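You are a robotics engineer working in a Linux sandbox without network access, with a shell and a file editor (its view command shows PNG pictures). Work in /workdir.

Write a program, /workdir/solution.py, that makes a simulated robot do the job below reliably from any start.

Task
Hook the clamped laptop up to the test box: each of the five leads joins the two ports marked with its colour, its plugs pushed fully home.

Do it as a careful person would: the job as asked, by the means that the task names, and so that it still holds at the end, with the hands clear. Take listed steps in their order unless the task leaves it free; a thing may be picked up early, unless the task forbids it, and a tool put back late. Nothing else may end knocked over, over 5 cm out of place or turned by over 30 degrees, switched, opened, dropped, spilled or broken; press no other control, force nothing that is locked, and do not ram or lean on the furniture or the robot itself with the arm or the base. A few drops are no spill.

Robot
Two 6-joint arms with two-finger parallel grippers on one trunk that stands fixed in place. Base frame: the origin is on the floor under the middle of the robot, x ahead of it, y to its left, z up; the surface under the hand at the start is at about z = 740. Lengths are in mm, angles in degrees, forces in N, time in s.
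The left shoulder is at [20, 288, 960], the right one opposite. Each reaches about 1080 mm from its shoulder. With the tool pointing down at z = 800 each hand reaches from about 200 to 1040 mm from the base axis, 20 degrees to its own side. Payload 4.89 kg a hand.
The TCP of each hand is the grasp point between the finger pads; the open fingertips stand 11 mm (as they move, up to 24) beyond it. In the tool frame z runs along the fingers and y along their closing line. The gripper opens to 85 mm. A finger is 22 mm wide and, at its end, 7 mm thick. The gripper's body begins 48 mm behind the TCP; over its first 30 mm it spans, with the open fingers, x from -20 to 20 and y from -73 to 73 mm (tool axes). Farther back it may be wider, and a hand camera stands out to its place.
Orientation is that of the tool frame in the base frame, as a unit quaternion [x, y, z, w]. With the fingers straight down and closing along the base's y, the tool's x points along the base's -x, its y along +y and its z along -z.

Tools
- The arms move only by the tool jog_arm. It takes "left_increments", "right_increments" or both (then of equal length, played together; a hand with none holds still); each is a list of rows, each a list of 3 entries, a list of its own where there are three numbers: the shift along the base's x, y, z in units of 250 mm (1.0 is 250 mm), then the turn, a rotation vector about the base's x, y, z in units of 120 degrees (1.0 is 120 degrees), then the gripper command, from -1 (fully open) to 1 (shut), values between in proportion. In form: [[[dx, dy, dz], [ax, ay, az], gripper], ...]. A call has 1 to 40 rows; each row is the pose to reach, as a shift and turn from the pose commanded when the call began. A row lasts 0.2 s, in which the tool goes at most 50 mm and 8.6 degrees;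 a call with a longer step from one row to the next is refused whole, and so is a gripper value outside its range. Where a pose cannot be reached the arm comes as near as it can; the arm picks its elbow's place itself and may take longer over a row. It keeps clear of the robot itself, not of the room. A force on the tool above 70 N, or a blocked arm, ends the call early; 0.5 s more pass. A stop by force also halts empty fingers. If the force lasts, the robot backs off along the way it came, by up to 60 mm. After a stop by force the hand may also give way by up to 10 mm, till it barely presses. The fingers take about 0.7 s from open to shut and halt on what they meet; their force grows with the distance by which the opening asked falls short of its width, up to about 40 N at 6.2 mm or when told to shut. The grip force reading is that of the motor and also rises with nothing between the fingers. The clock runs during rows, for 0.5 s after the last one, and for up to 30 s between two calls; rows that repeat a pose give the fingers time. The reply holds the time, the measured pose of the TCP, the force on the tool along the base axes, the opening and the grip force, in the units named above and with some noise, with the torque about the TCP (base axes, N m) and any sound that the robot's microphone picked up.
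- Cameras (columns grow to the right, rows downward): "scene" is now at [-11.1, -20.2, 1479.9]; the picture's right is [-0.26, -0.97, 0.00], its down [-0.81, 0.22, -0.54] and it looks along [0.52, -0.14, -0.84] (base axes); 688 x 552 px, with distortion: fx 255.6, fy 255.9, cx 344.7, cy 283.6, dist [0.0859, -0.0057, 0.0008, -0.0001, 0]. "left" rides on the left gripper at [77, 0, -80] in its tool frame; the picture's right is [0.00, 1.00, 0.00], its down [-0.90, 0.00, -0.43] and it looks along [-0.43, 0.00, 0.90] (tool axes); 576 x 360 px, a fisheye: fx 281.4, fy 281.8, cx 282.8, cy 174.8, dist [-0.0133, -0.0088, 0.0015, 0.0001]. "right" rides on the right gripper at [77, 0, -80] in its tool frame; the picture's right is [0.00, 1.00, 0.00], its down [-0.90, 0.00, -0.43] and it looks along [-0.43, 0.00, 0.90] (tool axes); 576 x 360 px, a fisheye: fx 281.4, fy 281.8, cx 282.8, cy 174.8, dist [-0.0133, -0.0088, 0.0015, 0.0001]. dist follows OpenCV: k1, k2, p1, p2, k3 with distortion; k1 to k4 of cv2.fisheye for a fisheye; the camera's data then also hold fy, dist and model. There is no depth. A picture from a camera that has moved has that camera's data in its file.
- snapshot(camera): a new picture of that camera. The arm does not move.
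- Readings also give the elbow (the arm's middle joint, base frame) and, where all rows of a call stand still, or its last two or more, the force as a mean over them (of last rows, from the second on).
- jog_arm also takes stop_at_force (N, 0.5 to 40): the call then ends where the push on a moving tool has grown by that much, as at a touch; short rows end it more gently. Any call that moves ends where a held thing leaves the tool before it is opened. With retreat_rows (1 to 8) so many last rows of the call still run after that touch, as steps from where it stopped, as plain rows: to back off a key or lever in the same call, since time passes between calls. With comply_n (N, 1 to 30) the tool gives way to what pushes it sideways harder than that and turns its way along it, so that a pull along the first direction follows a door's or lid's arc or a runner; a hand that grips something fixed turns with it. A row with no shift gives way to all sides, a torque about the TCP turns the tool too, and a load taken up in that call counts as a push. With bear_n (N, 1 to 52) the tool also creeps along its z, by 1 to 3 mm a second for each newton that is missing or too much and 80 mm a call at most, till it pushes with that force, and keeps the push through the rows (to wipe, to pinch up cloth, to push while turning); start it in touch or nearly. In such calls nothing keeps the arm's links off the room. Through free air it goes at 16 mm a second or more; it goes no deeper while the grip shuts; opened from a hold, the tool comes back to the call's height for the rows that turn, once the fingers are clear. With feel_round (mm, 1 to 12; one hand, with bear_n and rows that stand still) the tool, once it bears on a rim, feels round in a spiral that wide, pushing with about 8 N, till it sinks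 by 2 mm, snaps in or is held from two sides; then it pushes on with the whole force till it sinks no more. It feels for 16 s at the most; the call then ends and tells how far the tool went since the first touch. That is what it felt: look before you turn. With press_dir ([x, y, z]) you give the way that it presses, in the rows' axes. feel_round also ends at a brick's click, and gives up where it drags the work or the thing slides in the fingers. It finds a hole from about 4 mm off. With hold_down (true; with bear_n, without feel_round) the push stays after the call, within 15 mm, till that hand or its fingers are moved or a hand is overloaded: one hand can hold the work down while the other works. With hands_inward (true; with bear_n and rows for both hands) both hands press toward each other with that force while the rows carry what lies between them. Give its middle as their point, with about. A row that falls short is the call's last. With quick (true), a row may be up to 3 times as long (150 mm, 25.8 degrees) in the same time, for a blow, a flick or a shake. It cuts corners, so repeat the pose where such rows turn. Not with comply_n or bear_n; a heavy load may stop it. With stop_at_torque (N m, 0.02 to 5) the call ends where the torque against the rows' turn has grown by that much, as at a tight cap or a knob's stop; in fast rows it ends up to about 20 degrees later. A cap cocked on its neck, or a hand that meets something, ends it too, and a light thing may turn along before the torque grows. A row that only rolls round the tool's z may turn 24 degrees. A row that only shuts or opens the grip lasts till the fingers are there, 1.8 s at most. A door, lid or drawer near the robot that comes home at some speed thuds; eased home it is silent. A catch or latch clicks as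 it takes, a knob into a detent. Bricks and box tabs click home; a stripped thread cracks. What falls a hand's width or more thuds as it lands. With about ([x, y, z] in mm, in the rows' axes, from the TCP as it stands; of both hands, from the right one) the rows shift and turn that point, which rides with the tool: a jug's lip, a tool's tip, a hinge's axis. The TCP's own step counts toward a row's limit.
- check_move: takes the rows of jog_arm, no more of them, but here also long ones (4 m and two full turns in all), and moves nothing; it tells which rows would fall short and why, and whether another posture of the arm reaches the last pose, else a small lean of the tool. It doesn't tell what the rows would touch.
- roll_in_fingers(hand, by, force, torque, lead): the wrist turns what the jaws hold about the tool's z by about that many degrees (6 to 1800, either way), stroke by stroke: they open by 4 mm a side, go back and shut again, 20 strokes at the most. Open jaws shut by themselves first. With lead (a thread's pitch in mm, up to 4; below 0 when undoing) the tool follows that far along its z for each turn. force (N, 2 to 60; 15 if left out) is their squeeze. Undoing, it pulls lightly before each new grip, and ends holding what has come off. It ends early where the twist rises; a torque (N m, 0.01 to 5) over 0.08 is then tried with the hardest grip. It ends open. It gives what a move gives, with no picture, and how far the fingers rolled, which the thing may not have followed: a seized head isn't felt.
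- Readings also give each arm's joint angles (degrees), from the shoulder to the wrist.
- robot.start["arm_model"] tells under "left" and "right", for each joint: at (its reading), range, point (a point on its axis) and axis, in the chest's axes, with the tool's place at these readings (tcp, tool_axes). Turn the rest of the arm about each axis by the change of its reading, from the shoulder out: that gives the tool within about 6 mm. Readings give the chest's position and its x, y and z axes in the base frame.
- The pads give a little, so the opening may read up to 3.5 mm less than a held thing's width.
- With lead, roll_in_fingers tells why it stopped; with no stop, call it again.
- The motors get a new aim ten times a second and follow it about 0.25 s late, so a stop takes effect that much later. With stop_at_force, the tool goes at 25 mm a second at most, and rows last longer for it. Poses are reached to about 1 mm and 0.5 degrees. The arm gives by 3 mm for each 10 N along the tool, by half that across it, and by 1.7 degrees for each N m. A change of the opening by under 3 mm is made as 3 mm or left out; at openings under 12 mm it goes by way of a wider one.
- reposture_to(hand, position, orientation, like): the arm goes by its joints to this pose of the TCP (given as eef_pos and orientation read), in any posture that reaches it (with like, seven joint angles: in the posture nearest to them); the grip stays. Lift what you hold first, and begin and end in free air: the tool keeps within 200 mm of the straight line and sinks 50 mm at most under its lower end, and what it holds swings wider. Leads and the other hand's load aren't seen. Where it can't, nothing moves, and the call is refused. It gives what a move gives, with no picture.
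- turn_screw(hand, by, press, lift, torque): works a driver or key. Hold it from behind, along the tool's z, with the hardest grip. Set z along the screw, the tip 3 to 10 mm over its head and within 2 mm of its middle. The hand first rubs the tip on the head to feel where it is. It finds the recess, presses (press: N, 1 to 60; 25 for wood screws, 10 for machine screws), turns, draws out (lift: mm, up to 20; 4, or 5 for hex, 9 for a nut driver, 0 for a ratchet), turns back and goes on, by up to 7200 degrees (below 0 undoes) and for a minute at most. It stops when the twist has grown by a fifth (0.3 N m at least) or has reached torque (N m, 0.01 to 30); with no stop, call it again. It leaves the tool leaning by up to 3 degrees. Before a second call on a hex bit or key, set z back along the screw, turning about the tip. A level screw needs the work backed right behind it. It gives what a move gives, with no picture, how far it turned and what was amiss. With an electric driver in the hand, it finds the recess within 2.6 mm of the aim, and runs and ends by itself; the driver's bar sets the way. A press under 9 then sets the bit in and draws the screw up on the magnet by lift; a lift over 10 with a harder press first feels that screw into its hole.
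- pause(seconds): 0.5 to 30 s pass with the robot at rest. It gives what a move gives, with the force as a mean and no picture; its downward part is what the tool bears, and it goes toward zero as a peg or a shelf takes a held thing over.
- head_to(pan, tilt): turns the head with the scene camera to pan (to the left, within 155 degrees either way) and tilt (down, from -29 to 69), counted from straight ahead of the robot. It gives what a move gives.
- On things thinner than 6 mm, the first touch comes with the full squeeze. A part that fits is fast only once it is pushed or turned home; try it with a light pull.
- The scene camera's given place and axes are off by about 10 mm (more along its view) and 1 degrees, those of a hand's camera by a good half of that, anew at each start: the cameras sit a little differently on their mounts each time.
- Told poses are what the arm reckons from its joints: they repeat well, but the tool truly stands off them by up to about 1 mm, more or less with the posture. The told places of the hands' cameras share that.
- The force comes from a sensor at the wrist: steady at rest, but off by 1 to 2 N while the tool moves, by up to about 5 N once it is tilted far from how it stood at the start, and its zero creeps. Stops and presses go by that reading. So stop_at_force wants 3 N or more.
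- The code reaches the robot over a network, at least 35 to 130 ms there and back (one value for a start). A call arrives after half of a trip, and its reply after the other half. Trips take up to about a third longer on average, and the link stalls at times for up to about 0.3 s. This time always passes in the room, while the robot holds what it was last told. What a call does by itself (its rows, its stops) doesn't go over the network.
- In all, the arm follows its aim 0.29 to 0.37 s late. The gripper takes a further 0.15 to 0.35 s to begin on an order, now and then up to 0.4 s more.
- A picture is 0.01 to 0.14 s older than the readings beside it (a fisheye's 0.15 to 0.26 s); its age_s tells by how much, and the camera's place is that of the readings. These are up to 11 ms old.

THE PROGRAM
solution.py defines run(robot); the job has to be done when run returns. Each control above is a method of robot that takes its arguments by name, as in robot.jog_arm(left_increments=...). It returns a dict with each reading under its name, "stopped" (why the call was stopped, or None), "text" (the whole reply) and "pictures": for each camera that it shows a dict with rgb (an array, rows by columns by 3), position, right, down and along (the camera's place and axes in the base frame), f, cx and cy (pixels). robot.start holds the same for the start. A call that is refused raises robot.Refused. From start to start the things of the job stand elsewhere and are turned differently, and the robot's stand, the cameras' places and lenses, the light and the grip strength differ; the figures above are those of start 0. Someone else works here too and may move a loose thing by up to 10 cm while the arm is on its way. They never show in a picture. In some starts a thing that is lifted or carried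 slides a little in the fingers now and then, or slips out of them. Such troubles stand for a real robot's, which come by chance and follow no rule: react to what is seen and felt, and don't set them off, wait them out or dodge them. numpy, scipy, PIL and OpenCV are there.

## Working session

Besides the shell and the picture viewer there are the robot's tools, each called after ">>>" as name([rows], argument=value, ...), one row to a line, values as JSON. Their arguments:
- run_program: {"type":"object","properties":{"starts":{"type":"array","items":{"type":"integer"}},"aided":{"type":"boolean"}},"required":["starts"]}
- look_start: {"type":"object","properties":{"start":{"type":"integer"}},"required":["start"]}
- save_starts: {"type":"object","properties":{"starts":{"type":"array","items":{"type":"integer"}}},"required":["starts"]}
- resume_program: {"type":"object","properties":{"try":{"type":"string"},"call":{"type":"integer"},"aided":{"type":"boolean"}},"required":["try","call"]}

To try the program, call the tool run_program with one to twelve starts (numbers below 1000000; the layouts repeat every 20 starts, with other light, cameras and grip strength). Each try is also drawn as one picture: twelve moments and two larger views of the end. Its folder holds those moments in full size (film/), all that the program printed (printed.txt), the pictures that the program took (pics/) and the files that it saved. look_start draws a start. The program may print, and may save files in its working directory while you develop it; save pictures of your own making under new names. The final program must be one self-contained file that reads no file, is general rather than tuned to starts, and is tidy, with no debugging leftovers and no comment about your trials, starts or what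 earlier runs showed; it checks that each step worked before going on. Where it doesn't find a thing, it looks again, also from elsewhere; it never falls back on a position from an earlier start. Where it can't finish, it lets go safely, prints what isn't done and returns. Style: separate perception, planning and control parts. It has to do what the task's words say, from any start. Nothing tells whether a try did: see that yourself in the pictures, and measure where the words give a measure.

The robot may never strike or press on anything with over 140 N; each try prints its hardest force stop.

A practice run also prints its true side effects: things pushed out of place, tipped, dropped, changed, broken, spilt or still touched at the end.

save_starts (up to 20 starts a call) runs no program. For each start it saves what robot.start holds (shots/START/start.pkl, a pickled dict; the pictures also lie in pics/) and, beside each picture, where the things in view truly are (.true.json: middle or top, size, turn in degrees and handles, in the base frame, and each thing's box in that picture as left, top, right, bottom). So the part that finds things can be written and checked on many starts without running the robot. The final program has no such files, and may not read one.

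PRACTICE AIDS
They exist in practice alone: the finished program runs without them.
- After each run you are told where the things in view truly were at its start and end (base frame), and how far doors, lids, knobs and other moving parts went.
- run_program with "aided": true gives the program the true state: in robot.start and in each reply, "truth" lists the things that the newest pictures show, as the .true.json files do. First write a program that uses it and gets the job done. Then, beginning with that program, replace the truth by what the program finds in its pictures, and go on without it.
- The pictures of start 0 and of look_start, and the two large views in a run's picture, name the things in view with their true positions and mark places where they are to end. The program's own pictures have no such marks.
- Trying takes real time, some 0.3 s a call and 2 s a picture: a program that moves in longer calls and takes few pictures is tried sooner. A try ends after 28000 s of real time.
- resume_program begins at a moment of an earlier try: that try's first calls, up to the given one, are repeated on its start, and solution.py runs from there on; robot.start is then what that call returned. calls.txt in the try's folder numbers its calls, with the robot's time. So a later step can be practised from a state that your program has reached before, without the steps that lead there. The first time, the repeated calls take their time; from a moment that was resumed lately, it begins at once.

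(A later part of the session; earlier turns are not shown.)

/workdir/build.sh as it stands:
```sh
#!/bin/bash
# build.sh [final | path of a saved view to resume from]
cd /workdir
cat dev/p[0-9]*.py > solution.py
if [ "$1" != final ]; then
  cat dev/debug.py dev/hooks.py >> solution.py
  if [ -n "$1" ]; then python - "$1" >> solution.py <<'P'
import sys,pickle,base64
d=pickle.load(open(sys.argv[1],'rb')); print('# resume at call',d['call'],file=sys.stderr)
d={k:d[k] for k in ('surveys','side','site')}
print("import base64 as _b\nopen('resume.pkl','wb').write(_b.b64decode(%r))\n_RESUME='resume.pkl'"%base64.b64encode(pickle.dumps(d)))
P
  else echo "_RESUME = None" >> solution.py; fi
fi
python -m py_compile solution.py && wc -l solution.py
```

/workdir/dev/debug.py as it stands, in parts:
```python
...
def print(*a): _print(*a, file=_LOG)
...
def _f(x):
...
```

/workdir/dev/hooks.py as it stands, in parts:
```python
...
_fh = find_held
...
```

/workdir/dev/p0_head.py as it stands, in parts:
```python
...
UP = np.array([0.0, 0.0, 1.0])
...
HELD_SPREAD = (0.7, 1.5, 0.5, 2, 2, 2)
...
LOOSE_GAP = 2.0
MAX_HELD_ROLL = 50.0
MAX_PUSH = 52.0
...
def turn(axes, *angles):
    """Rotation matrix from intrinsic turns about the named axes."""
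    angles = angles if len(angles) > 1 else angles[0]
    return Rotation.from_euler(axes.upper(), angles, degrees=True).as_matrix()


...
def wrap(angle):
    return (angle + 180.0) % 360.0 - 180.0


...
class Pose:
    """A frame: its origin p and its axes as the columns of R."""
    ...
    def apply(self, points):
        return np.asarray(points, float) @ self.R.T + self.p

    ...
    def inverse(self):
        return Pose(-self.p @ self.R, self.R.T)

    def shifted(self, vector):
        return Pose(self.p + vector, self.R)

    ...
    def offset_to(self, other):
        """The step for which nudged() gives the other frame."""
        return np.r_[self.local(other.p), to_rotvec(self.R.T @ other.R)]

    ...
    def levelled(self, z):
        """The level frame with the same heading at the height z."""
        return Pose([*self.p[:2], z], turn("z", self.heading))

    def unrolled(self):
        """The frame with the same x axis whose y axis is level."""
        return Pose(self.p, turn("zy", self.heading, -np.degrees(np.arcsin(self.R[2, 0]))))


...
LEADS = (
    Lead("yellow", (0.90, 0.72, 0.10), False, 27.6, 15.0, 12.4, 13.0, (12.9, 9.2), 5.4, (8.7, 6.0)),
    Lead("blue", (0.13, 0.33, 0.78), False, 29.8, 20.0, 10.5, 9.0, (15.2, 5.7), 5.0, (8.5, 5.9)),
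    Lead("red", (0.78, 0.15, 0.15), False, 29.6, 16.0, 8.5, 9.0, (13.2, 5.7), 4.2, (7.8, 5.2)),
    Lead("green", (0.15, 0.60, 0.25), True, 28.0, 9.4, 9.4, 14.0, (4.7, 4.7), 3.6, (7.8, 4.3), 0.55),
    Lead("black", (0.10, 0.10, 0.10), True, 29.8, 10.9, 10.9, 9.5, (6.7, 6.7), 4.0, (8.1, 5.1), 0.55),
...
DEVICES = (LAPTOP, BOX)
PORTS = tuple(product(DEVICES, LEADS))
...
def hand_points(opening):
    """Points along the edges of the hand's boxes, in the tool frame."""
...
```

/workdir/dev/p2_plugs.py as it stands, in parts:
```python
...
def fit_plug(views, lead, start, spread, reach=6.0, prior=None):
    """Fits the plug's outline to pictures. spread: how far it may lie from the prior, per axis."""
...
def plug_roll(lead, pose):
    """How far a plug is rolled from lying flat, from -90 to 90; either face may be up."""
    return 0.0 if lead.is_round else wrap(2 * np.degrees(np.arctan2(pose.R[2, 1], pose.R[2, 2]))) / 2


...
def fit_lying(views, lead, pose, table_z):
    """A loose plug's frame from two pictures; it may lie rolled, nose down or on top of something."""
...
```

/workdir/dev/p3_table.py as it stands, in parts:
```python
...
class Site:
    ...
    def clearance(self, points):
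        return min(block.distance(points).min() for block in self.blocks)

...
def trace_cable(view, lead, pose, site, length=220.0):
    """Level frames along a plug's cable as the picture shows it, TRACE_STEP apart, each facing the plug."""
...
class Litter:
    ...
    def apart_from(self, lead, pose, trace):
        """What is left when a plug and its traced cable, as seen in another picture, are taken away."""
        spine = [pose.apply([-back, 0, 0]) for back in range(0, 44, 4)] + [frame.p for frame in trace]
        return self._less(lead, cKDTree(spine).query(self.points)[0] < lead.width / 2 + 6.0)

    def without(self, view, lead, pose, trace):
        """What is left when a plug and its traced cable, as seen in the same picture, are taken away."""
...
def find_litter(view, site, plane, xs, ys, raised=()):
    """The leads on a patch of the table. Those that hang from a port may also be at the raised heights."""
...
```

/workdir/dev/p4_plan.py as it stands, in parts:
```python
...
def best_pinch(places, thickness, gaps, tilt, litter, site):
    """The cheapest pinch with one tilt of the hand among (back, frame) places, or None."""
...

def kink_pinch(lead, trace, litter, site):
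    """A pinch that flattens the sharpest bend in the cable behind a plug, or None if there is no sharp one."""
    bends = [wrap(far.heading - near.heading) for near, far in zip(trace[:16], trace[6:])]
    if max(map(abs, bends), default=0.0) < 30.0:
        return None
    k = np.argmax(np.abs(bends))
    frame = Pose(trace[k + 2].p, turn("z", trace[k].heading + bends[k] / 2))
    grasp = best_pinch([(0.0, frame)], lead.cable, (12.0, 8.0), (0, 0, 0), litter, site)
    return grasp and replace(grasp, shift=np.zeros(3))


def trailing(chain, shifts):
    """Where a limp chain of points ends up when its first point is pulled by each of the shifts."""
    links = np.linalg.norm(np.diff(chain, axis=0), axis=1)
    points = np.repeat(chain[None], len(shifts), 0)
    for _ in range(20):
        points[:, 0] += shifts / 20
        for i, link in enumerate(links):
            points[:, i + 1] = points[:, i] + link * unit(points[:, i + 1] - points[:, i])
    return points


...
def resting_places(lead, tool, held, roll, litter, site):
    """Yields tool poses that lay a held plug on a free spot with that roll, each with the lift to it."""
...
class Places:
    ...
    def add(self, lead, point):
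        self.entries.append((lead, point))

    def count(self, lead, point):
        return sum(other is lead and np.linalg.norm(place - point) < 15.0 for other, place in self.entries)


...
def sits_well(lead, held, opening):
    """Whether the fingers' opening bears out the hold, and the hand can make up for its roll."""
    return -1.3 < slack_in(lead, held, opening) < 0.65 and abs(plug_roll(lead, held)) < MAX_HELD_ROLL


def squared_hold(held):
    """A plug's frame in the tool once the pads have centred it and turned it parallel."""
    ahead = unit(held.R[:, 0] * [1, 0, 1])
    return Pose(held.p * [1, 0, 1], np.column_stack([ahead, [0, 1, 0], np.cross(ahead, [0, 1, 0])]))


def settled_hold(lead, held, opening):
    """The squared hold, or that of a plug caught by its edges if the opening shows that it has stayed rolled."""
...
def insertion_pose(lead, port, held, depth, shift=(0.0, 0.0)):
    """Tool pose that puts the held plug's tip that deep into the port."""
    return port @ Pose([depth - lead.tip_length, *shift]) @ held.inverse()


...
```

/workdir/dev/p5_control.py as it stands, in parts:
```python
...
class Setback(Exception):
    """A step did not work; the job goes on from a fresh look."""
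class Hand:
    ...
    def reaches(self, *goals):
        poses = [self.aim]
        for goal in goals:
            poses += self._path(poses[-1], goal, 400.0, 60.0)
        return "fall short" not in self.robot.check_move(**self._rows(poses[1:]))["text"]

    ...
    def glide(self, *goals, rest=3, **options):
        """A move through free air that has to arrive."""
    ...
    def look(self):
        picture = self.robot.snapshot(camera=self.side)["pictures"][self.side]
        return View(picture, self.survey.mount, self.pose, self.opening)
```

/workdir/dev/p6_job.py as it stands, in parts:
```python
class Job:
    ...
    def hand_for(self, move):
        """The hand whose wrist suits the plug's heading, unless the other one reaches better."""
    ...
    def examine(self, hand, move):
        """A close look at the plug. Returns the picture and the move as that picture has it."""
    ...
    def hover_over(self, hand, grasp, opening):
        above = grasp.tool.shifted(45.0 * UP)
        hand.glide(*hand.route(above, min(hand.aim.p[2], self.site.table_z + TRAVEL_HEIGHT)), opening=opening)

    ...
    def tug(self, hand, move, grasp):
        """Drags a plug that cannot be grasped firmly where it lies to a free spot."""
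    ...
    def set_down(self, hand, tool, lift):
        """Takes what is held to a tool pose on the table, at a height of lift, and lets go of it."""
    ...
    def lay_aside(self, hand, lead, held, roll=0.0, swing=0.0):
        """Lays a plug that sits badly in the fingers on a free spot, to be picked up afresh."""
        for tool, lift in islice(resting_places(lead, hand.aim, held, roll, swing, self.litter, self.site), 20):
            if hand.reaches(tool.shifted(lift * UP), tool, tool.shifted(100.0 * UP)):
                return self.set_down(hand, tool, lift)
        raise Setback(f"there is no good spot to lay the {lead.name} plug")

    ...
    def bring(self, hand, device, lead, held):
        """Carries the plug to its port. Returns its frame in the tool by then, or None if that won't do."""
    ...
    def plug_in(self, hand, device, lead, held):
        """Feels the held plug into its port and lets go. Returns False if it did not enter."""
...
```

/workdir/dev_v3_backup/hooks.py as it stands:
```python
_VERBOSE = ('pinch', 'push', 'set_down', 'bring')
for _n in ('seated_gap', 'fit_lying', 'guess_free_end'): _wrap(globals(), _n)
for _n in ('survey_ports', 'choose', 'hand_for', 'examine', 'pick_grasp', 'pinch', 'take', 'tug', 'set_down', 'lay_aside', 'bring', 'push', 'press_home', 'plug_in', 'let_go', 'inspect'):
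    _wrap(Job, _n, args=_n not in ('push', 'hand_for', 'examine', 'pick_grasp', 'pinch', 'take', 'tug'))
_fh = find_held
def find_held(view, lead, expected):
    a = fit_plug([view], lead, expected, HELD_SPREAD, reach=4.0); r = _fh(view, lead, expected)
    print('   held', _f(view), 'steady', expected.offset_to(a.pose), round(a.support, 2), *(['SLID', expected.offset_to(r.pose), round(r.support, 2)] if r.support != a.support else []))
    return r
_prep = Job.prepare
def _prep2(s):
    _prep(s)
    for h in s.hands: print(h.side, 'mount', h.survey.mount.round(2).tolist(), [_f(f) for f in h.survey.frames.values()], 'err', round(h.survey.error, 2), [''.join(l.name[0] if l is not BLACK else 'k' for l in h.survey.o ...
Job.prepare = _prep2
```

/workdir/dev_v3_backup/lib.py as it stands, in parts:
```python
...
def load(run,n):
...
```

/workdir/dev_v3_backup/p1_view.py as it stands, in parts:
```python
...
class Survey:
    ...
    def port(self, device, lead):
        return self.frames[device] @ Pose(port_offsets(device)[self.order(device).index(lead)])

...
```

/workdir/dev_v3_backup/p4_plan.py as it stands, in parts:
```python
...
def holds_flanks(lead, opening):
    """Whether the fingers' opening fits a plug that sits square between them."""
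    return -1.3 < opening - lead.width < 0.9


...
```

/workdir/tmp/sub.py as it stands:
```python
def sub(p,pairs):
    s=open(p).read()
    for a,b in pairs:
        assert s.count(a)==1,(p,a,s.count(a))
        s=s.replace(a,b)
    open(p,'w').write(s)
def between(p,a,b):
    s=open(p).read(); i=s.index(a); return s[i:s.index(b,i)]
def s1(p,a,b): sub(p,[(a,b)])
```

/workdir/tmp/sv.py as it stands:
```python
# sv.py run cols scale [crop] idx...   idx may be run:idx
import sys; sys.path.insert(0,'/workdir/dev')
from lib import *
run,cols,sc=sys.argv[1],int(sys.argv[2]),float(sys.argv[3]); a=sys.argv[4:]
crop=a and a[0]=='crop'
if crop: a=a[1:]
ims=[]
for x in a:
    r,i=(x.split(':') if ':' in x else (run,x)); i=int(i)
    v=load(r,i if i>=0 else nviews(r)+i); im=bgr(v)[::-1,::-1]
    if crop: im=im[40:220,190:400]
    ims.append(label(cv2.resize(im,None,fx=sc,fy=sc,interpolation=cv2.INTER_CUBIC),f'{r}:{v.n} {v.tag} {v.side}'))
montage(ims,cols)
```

```bash
cd /workdir && python - <<'P'
import sys; sys.path.insert(0,'tmp')
from sub import *
p='dev/p6_job.py'
s1(p,between(p,'    def pick_grasp','        firm = next('),'''    def read_surroundings(self, move, view):
        """The course of the plug's cable and the litter round it, from the close look."""
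        site, lead, pose = self.site, move.lead, move.pose
        trace = trace_cable(view, lead, pose, site)
        self.litter = self.litter.apart_from(lead, pose, trace)
        xs, ys = np.arange(-220.0, 30.0), np.arange(-160.0, 160.0)
        litter = find_litter(view, site, pose.levelled(site.table_z), xs, ys, raised=(14.0, 25.0, 36.0))
        return trace, litter.without(view, lead, pose, trace)

    def pick_grasp(self, hand, move, trace, litter):
        """The cheapest grasp that the arm can reach. A tug gets dearer with each one made."""
        site, lead, pose = self.site, move.lead, move.pose
''')
s1(p,between(p,'    def take(self','        is_piled ='),'''    def sight(self, hand, move, view, grasp):
        """Hovers over the grasp for a second picture. Returns the plug's frame as the two have it."""
        self.hover_over(hand, grasp, grasp.opening + 14.0)
        fit = fit_lying([view, hand.look()], move.lead, move.pose, self.site.table_z)
        if fit.support < 0.45:
            self.misgripped.add(move.lead, move.place)
            raise Setback(f"the {move.lead.name} plug does not lie as it seemed to")
        return fit.pose

    def take(self, hand, move, grasp, plug):
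        """Pinches the plug by its flanks. Returns its frame in the tool."""
        lead = move.lead
        tool = plug.unrolled() @ move.pose.unrolled().inverse() @ grasp.tool
''')
s1(p,'''        return squared_hold(hand.pose.inverse() @ fit.pose), plug_roll(lead, fit.pose)
''','''        return settled_hold(lead, hand.pose.inverse() @ plug, hand.opening)
''')
s1(p,'''        """Drags a plug that cannot be grasped firmly where it lies to a free spot."""''','''        """Pinches a lead and moves it by the grasp's shift, so that its plug is easier to take."""''')
s1(p,between(p,'    def lay_aside','    # ---- Plugging it in'),'''    def lay_aside(self, hand, lead, held, rolls=(0.0,)):
        """Lays a plug that sits badly in the fingers on a free spot, with the first of the rolls that it can."""
        for roll in rolls:
            for tool, lift in islice(resting_places(lead, hand.aim, held, roll, self.litter, self.site), 12):
                if hand.reaches(tool.shifted(lift * UP), tool, tool.shifted(100.0 * UP)):
                    return self.set_down(hand, tool, lift)
        raise Setback(f"there is no good spot to lay the {lead.name} plug")

    def turn_over(self, hand, lead, held):
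        """Rolls a plug that did not lie flat, each time the other way, so that it falls flat when let go."""
        self.turnovers[lead] += 1
        roll = (np.degrees(np.arctan2(lead.height, lead.width)) + 18.0) * (-1) ** self.turnovers[lead]
        self.lay_aside(hand, lead, squared_hold(held), (roll, -roll, 0.0))

''')
s1(p,'''        return held if fit.support > 0.4 and holds_flanks(lead, hand.opening) and site.clearance(inserted) > 0 else None
''','''        is_fit = fit.support > 0.4 and sits_well(lead, held, hand.opening) and site.clearance(inserted) > 0
        return held if is_fit else None
''')
s1(p,'''        hand.glide(hand.aim.shifted(42.0 * UP - 6.0 * port.R[:, 0]), step=14.0)
''','''        back = hand.aim.shifted(-14.0 * hand.aim.R[:, 2])
        hand.glide(back, back.shifted(28.0 * UP - 3.0 * port.R[:, 0]), step=14.0)
''')
s1(p,between(p,'    def connect(self','    # ---- Checking and ending'),'''    def deliver(self, hand, move, taken):
        """Plugs in what the hand has taken, or lays it down so that it is easier to take."""
        lead = move.lead
        if not sits_well(lead, taken, hand.opening):
            return self.lay_aside(hand, lead, taken) if lead.is_round else self.turn_over(hand, lead, taken)
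        held = self.bring(hand, move.device, lead, taken)
        if held is None or not self.plug_in(hand, move.device, lead, held):
            self.lay_aside(hand, lead, taken)

    def connect(self, move):
        """One turn at a plug. One that lies rolled is often held so by a kink, which is flattened first."""
        self.tried.add(move.lead, move.place)
        lead, hand = move.lead, self.hand_for(move)
        view, move = self.examine(hand, move)
        trace, litter = self.read_surroundings(move, view)
        grasp = self.pick_grasp(hand, move, trace, litter)
        if grasp.shift is not None:
            return self.tug(hand, move, grasp)
        plug = self.sight(hand, move, view, grasp)
        kink = kink_pinch(lead, trace, litter, self.site) if abs(plug_roll(lead, plug)) > 25.0 else None
        if kink and not self.tugged.count(lead, kink.tool.p) and hand.reaches(kink.tool):
            return self.tug(hand, move, kink)
        return self.deliver(hand, move, self.take(hand, move, grasp, plug))

''')
s1('dev/hooks.py',"'pinch', 'take', 'tug', 'set_down',","'pinch', 'sight', 'take', 'tug', 'set_down',")
s1('dev/hooks.py',"'pinch', 'take', 'tug'))","'pinch', 'sight', 'take', 'tug'))")
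s1('dev/hooks.py',"    a = fit_plug([view], lead, expected, HELD_SPREAD, reach=4.0); r = _fh(view, lead, expected)\n    print('   held', _f(view), 'steady', expected.offset_to(a.pose), round(a.support, 2), *(['SLID', expected.offset_to(r.pose), round(r.support, 2)] if r.support != a.support else []))","    r = _fh(view, lead, expected); o = expected.offset_to(r.pose)\n    print('   held', _f(view), 'steady' if abs(o[:3]).max() < 2 and abs(o[3:]).max() < 5 else 'SLID', o, round(r.support, 2))")
P
grep -n "holds_flanks\|swing" dev/p*.py; ./build.sh runs/013_start7/v084.pkl
```

```text
dev/p5_control.py:49:        swing = abs(last[0] - first[0]) + np.linalg.norm(last[1:] - first[1:])
dev/p5_control.py:50:        count = int(np.ceil(max(np.linalg.norm(goal.p - start.p) / step, swing / angle, 1)))
1992 solution.py# resume at call 516
```

>>> resume_program(try="runs/013_start7", call=516)

```text
start 7: the program ran to its end; ended at 1578 s after 387 calls; force stops 0; side effects: none; picture: runs/018_start7/film.png
truly, at the start (base frame, mm): black power lead middle [366.0, -394.0, 743.0]; black power plug middle [396.0, -240.0, 745.0], turned -7.0 degrees; black power plug middle [364.0, -234.0, 745.0], turned -6.0 degrees; yellow network lead middle [606.0, 178.0, 743.0]; yellow network plug middle [600.0, 13.0, 746.0], turned 149.0 degrees; yellow network plug middle [559.0, 38.0, 746.0], turned 149.0 degrees; blue video lead middle [470.0, -273.0, 743.0]; blue video plug middle [578.0, -155.0, 745.0], turned -34.0 degrees; blue video plug middle [538.0, -129.0, 745.0], turned -34.0 degrees; red data lead middle [463.0, 23.0, 744.0]; red data plug middle [380.0, -114.0, 744.0], turned 140.0 degrees; red data plug middle [343.0, -83.0, 744.0],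 turned 140.0 degrees; green sound lead middle [469.0, 80.0, 742.0]; green sound plug middle [482.0, -83.0, 745.0], turned 175.0 degrees; green sound plug middle [434.0, -79.0, 745.0], turned 176.0 degrees
truly, at the end (base frame, mm): black power lead middle [519.0, -11.0, 762.0]; black power plug middle [640.0, -180.0, 782.0], turned -90.0 degrees; black power plug middle [640.0, 151.0, 782.0], turned -89.0 degrees; yellow network lead middle [499.0, -33.0, 758.0]; yellow network plug middle [642.0, 113.0, 782.0], turned -89.0 degrees; yellow network plug middle [642.0, -139.0, 782.0], turned -92.0 degrees; blue video lead middle [520.0, -114.0, 756.0]; blue video plug middle [639.0, -299.0, 782.0], turned -91.0 degrees; blue video plug middle [639.0, 76.0, 781.0], turned -92.0 degrees; red data lead middle [541.0, -64.0, 765.0]; red data plug middle [639.0, 37.0, 782.0], turned 91.0 degrees; red data plug middle [639.0, -220.0, 782.0], turned -91.0 degrees; green sound lead middle [525.0, -84.0, 767.0]; green sound plug middle [643.0, -259.0, 782.0], turned -91.0 degrees; green sound plug middle [643.0, -1.0, 782.0], turned -90.0 degrees
left: [] turns 14 tugs 4
```

```bash
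cd /workdir && grep -E "fit_lying|lay_aside|set_down|Trying|plug_in  ->|push  ->|held v|take  ->|seated_gap" runs/018_start7/log.txt | cut -c1-120 | head -70; python tmp/sv.py runs/018_start7 1 1.6 -1
```

```text
   fit_lying red -> Fit([ 357.3 -120.3  749. ][174.    0.6  61.8] 0.98)
   take  -> [-15.5   0.   24.1][-180.   -12.9 -118. ]
#14 lay_aside right red [-15.5   0.   24.1][180.  -12.9 180. ] [-45.98, 45.98, 0.00]
#27 set_down right [ 372.8 -142.6  771.7][-15.4   8.9 133.3] 20.00
   fit_lying red -> Fit([ 355.5 -161.5  748.9][-176.9    0.1   71.2] 0.99)
   take  -> [-15.1   0.   23.8][-180.   -13.1 -108.6]
#48 lay_aside right red [-15.1   0.   23.8][180.  -13.1 180. ] [45.98, -45.98, 0.00]
#49 set_down right [ 375.8 -145.6  771.7][ -6.4   9.1 133.3] 20.00
   fit_lying red -> Fit([ 359.3 -164.4  748.6][-175.2    0.3   73. ] 0.99)
#74 set_down right [ 414.7 -157.4  763. ][ 38.5   0.  180. ] 20.00
   fit_lying red -> Fit([ 369.7 -193.   749.6][-143.2   -2.9   41.7] 0.98)
   take  -> [-15.6   0.   23.9][ 180.   -14.1 -138.6]
   held v12 steady [ 0.1 -0.6  0.5 -0.8 -0.2 -0.7] 0.75
#103 lay_aside left red [-15.6   0.   23.9][ 180.   -14.1 -138.6]
#104 set_down left [573.7 -10.7 772. ][-170.7   10.5 -137.7] 44.39
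   fit_lying red -> Fit([589.4 -22.1 749.2][-14.7   7.  -56.9] 0.91)
#125 set_down left [525.2  -8.3 763.6][-163.7    0.   179.9] 20.00
   fit_lying red -> Fit([585.4  10.7 749.1][15.7 -0.3 82.8] 0.97)
   take  -> [-14.8   0.   21.3][-180.   -13.1  -97.2]
#145 lay_aside right red [-14.8   0.   21.3][180.  -13.1 180. ] [-45.98, 45.98, 0.00]
#146 set_down right [572.2  18.3 771.7][-154.7    9.  -133.3] 20.00
   seated_gap v19 yellow -> 0.07
   seated_gap v19 blue -> 0.51
   seated_gap v19 red -> 0.26
   seated_gap v19 black -> 0.33
   seated_gap v20 yellow -> -0.21
   seated_gap v20 blue -> -0.12
   seated_gap v20 black -> -0.10
   fit_lying red -> Fit([595.1   9.4 749. ][18.8  2.3 69.1] 0.99)
   take  -> [-15.    0.   24.2][ 180.  -13. -111.]
#173 lay_aside right red [-15.    0.   24.2][180. -13. 180.] [45.98, -45.98, 0.00]
#174 set_down right [579.5 -10.8 771.7][-170.6    9.   133.3] 20.00
   fit_lying red -> Fit([591.   13.  748.5][21.7  0.8 70.2] 0.97)
   take  -> [-14.8   0.   24.1][-180.   -13.2 -110. ]
#194 lay_aside left red [-14.8   0.   24.1][180.  -13.2 180. ] [-45.98, 45.98, 0.00]
#195 set_down left [569.7  18.9 771.7][-148.7    9.1 -133.3] 20.00
   fit_lying red -> Fit([594.1  11.7 748.9][22.4  1.  68.6] 0.98)
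   take  -> [-15.2   0.   24. ][-180.   -12.9 -111.4]
#214 lay_aside left red [-15.2   0.   24. ][180.  -12.9 180. ] [45.98, -45.98, 0.00]
#215 set_down left [580.3  -9.3 771.7][-166.9    8.9  133.3] 20.00
#234 set_down left [392.1 148.1 763.6][ 113.6   -0.  -179.8] 20.00
   fit_lying green -> Fit([428.   60.1 745.2][-62.7  -0.6  -6.7] 1.00)
   take  -> [-14.8  -0.   25.2][180.  -12.6 180. ]
   held v35 steady [ 0.  -0.3 -0.   0.1  0.1  0.7] 0.73
   push  -> True
   seated_gap v36 green -> -0.70
   plug_in  -> True
#299 set_down left [578.7  40.  763.7][  85.9    0.1 -179.9] 20.00
   fit_lying green -> Fit([512.  -29.6 744.9][-135.4    1.3    1.2] 0.93)
   take  -> [-22.3   0.   29.3][180.  -13.3 180. ]
   held v45 SLID [ 1.2 -0.  -2.  -0.  10.8 -0.3] 0.67
   push  -> True
   seated_gap v46 green -> -0.54
   plug_in  -> True
   fit_lying red -> Fit([585.9  29.4 747.9][46.  -1.4 28.1] 0.79)
   take  -> [-15.9   0.   23.3][-180.   -13.8 -151.9]
   held v50 steady [ 0.4 -0.1  1.  -0.5 -0.3 -0.2] 0.78
   push  -> True
   seated_gap v51 red -> -0.54
   plug_in  -> True
   seated_gap v52 yellow -> -0.03
   seated_gap v52 blue -> 0.37
   seated_gap v52 red -> -0.08
   seated_gap v52 green -> -0.12
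   seated_gap v52 black -> 0.11
   seated_gap v53 yellow -> 0.23
   seated_gap v53 blue -> 0.74
   seated_gap v53 red -> 0.43
   seated_gap v53 green -> 0.39
   seated_gap v53 black -> 0.39
```

View /workdir/tmp/a.png

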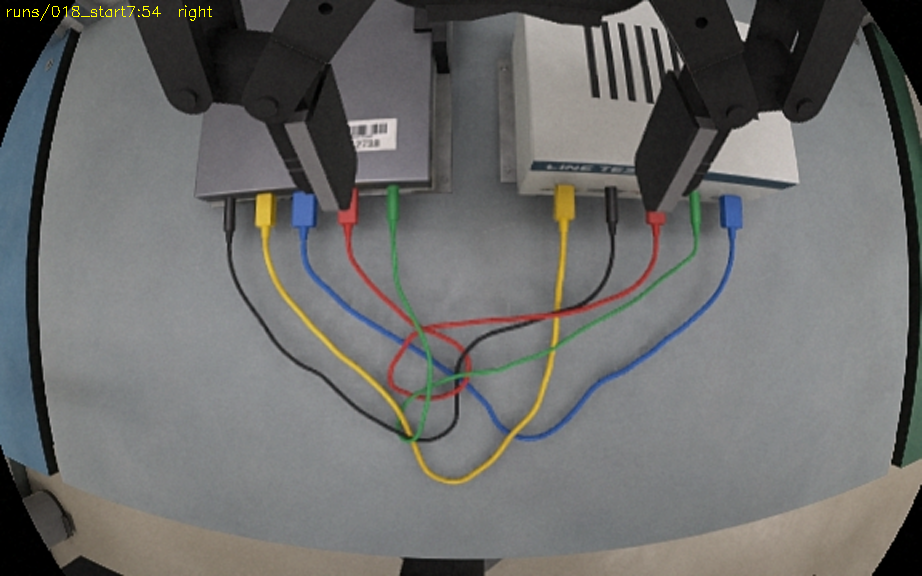

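```bash
cd /workdir && grep -n -E "heard|check:" runs/018_start7/log.txt | cut -c1-140 | awk '!s[substr($0,12,70)]++' | head; grep -B4 -A1 "held v12" runs/018_start7/log.txt | cut -c1-140;  grep -A12 "held v50" runs/018_start7/log.txt | cut -c1-140; for s in 3 12; do grep -h -E "heard|plug_in .* blue" runs/013_start$s/log.txt | grep -A1 blue | cut -c1-100; done
```

```text
10:      check: right hand would fall short: row 1 (row 1: joint 6 at its end (1 is at the shoulder); short by 16.0 mm and 10.0 degrees; ano
16:      check: right hand would fall short: row 1, 2, 3 (row 1: joint 6 at its end (1 is at the shoulder); short by 23.0 mm and 19.0 degree
266:      #269 ['heard: snap']
277:      check: left hand would fall short: row 1 (row 1: joint 3 at its end (1 is at the shoulder); short by 12.0 mm and 0.0 degrees; no c
330:      #336 ['heard: snap']
366:      #369 ['heard: snap']
      #99 to [579.8  49.9 866.3] at [579.8  50.3 866.9] F [-4.   0.7  0.5] M [-0.09, -0.42, 0.33] op 18.0 40.1 
      #100 to [610.8  49.9 866.3] at [610.4  49.8 866.2] F [-3.6  0.5  0.4] M [-0.08, -0.36, 0.29] op 17.6 40.4 
      #101 to [610.8  49.9 796.3] at [610.4  50.  796.4] F [-3.6  0.9  0.7] M [-0.08, -0.36, 0.3] op 17.6 39.6 
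      #102 to [610.8  49.9 796.3] at [610.3  50.  796.5] F [-3.7  1.   0.7] M [-0.13, -0.36, 0.29] op 17.6 40.1 
   held v12 steady [ 0.1 -0.6  0.5 -0.8 -0.2 -0.7] 0.75
#103 lay_aside left red [-15.6   0.   23.9][ 180.   -14.1 -138.6]
   held v50 steady [ 0.4 -0.1  1.  -0.5 -0.3 -0.2] 0.78
   bring  -> [-16.5  -0.6  22.6][-179.7  -13.6 -152.5]
#363 plug_in left laptop red [-16.5  -0.6  22.6][-179.7  -13.6 -152.5]
      #365 to [626.8  45.9 797.6] at [626.   45.9 797.4] F [-4.   0.2 -0.2] M [-0.11, -0.23, 0.09] op 18.4 39.7 
      #366 to [629.8  45.9 797.6] at [628.2  45.6 797.5] F [-8.6  0.4  0.6] M [-0.03, -0.24, 0.13] op 18.4 40.1 
      #367 to [632.8  45.9 797.6] at [630.   45.4 797.7] F [-13.8   1.2   0.9] M [-0.04, -0.24, 0.14] op 18.4 39.7 
      #368 to [635.8  45.9 797.6] at [632.5  45.4 797.4] F [-13.4   2.1   1.1] M [-0.09, -0.19, 0.1] op 18.4 39.5 
      #369 ['heard: snap']
      #369 to [638.8  45.9 797.6] at [634.   45.5 797.8] F [-16.5   2.6   2.5] M [-0.1, -0.13, 0.04] op 18.4 39.7 
      #370 to [640.8  45.9 797.6] at [634.2  45.5 798. ] F [-24.8   4.1   3.5] M [-0.09, -0.08, -0.07] op 18.4 39.8 
      #371 to [633.8  45.9 797.6] at [633.9  45.4 797.7] F [-3.1  0.3  0. ] M [-0.1, -0.13, 0.01] op 18.4 39.6 
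   push  -> True
   seated_gap v51 red -> -0.54
#160 plug_in right box blue [-15.3  -0.2  24.5][179.8 -13.5 180. ]
#262 plug_in left laptop blue [-15.2  -0.   24.6][-179.9  -10.4  180. ]
#141 plug_in right box blue [-15.4   0.6  24.1][179.7 -12.5 179.9]
#195 plug_in right laptop blue [-15.4   0.5  24.6][ 179.7  -12.7 -179.7]
```

```bash
cd /workdir && python - <<'P'
import sys; sys.path.insert(0,'/workdir/dev')
from lib import *
v=load('runs/018_start7',12); site=v.site
site.seated=set(PORTS)
for dev in DEVICES:
  for lead in LEADS[:3]:
    site.seated.discard((dev,lead)); port=v.survey.port(dev,lead); out=[]
    for roll in (-50,-42,-35,-28,28,35,42,50):
        held=Pose([-15.6,0,23.9],turn('zyx',180,-14,180+roll))
        out.append(site.clearance(insertion_pose(lead,port,held,lead.tip_length).apply(hand_points(lead.width))))
    site.seated.add((dev,lead)); print(dev.name,lead.name,np.round(out,1))
P
python tmp/sv.py runs/018_start7 2 1.2 12 50
```

```text
laptop yellow [-6.2 -2.   1.1  1.9  4.5  3.1 -1.4 -4.7]
laptop blue [-4.9 -1.9  0.7  1.7  2.2 -1.  -3.7 -5.3]
laptop red [-3.9 -0.9  3.6  4.5  1.5  0.8 -2.4 -5.8]
box yellow [-6.9 -1.4  3.1  4.5  4.5  4.5  4.5  4.5]
box blue [ 4.5  4.5  4.5  4.5  4.5  2.4 -2.2 -6.9]
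box red [-6.9 -0.9  3.6  4.5  4.5  2.8 -1.7 -6.9]
```

View /workdir/tmp/a.png

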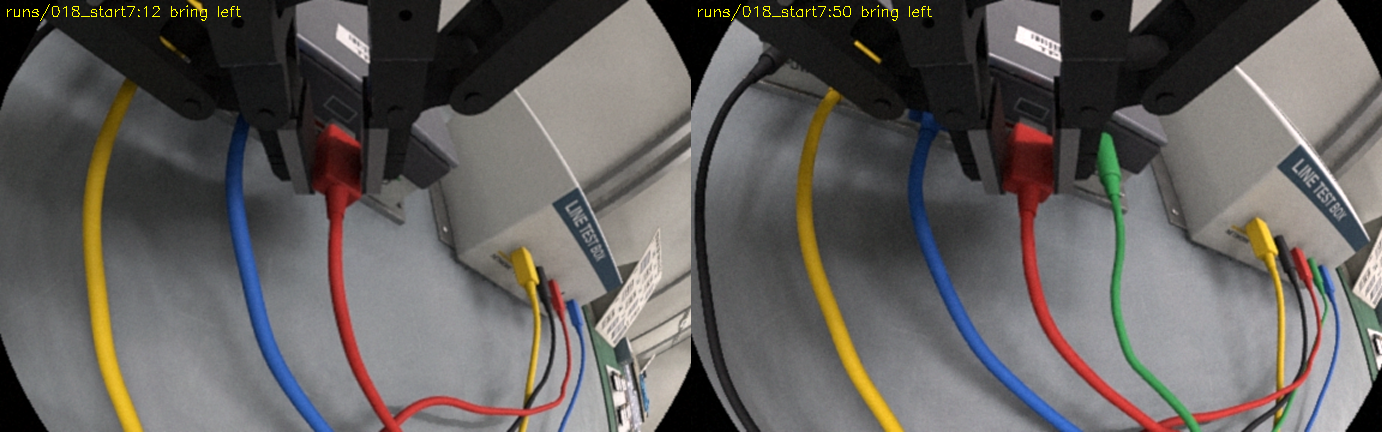

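```bash
cd /workdir && python - <<'P'
import sys; sys.path.insert(0,'tmp')
from sub import *
p='dev/p4_plan.py'
s1(p,between(p,'def kink_pinch','def trailing'),'''def kink_pinches(lead, trace, litter, site):
    """Pinches that flatten the sharpest bend in the cable behind a plug; none if there is no sharp one."""
    bends = [wrap(far.heading - near.heading) for near, far in zip(trace[:16], trace[6:])]
    if max(map(abs, bends), default=0.0) < 30.0:
        return []
    k = np.argmax(np.abs(bends))
    frame = Pose(trace[k + 2].p, turn("z", trace[k].heading + bends[k] / 2))
    grasps = [best_pinch([(0.0, frame)], lead.cable, (12.0, 8.0), (flip, 0, 0), litter, site) for flip in (0, 180)]
    return [replace(grasp, shift=np.zeros(3)) for grasp in grasps if grasp]


''')
p='dev/p6_job.py'
s1(p,'''        kink = kink_pinch(lead, trace, litter, self.site) if abs(plug_roll(lead, plug)) > 25.0 else None
        if kink and not self.tugged.count(lead, kink.tool.p) and hand.reaches(kink.tool):
            return self.tug(hand, move, kink)
''','''        for kink in kink_pinches(lead, trace, litter, self.site) if abs(plug_roll(lead, plug)) > 35.0 else []:
            if not self.tugged.count(lead, kink.tool.p) and hand.reaches(kink.tool.shifted(45.0 * UP), kink.tool):
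                return self.tug(hand, move, kink)
''')
s1(p,'''        lead = move.lead
        tool = plug.unrolled() @ move.pose.unrolled().inverse() @ grasp.tool
''','''        lead, roll = move.lead, plug_roll(move.lead, plug)
        tilt = Pose(R=turn("x", np.copysign(10.0, roll) * (20.0 < abs(roll) < 53.0)))
        tool = plug.unrolled() @ tilt @ move.pose.unrolled().inverse() @ grasp.tool
''')
s1(p,'''"""Pinches the plug by its flanks. Returns its frame in the tool."""''','''"""Pinches the plug by its flanks, following part of the roll of one that lies aslant. Returns its hold."""''')
s1(p,'site.clearance(inserted) > 0\n','site.clearance(inserted) > -2.0\n')
s1('dev/p0_head.py','MAX_HELD_ROLL = 50.0','MAX_HELD_ROLL = 43.0')
P
./build.sh; cat > tmp/scan.py <<'P'
# scan.py runs/NNN_start*: one line per try with the unusual events
import sys,re
for d in sys.argv[1:]:
    try: t=open(d+'/log.txt').read().split('\n')
    except OSError: continue
    out=[]; op=None; fit=''
    for i,l in enumerate(t):
        m=re.search(r' op ([\d.]+)',l)
        if m: op=m[1]
        m=re.search(r'fit_lying \w+ -> Fit\(.*\]\[(.*)\] ([\d.]+)',l)
        if m: fit='p%.0f r%.0f s%s'%(*map(float,m[1].split()[1:]),m[2])
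        m=re.match(r'#(\d+) lay_aside \w+ (\w+)',l)
        if m: out.append(f"[#{m[1]} aside {m[2]} {t[i-1].split()[0]} op{op} {fit}]")
        m=re.match(r'#(\d+) (press_home|unplug) \w+ (\w+) (\w+) (\S+)',l)
        if m: out.append(f"[#{m[1]} {m[2]} {m[4]} {m[5]}]")
        if l.startswith('Trying'): out.append('<'+l[18:66]+'>')
        if 'push  -> False' in l: out.append('x')
        if 'SLID' in l: out.append('slid')
        if 'guess_free_end' in l: out.append('guess')
        if l.startswith(('Not done','Traceback')): out.append(l)
        if 'limit at' in l and l.startswith('      #'): out.append('FORCE'+l.split()[0])
    s=re.search(r'sim time (\S+) cpu (\d+)','\n'.join(t))
    print(d[5:],s and s[1],' '.join(out)[:900])
P
```

```text
1991 solution.py
```

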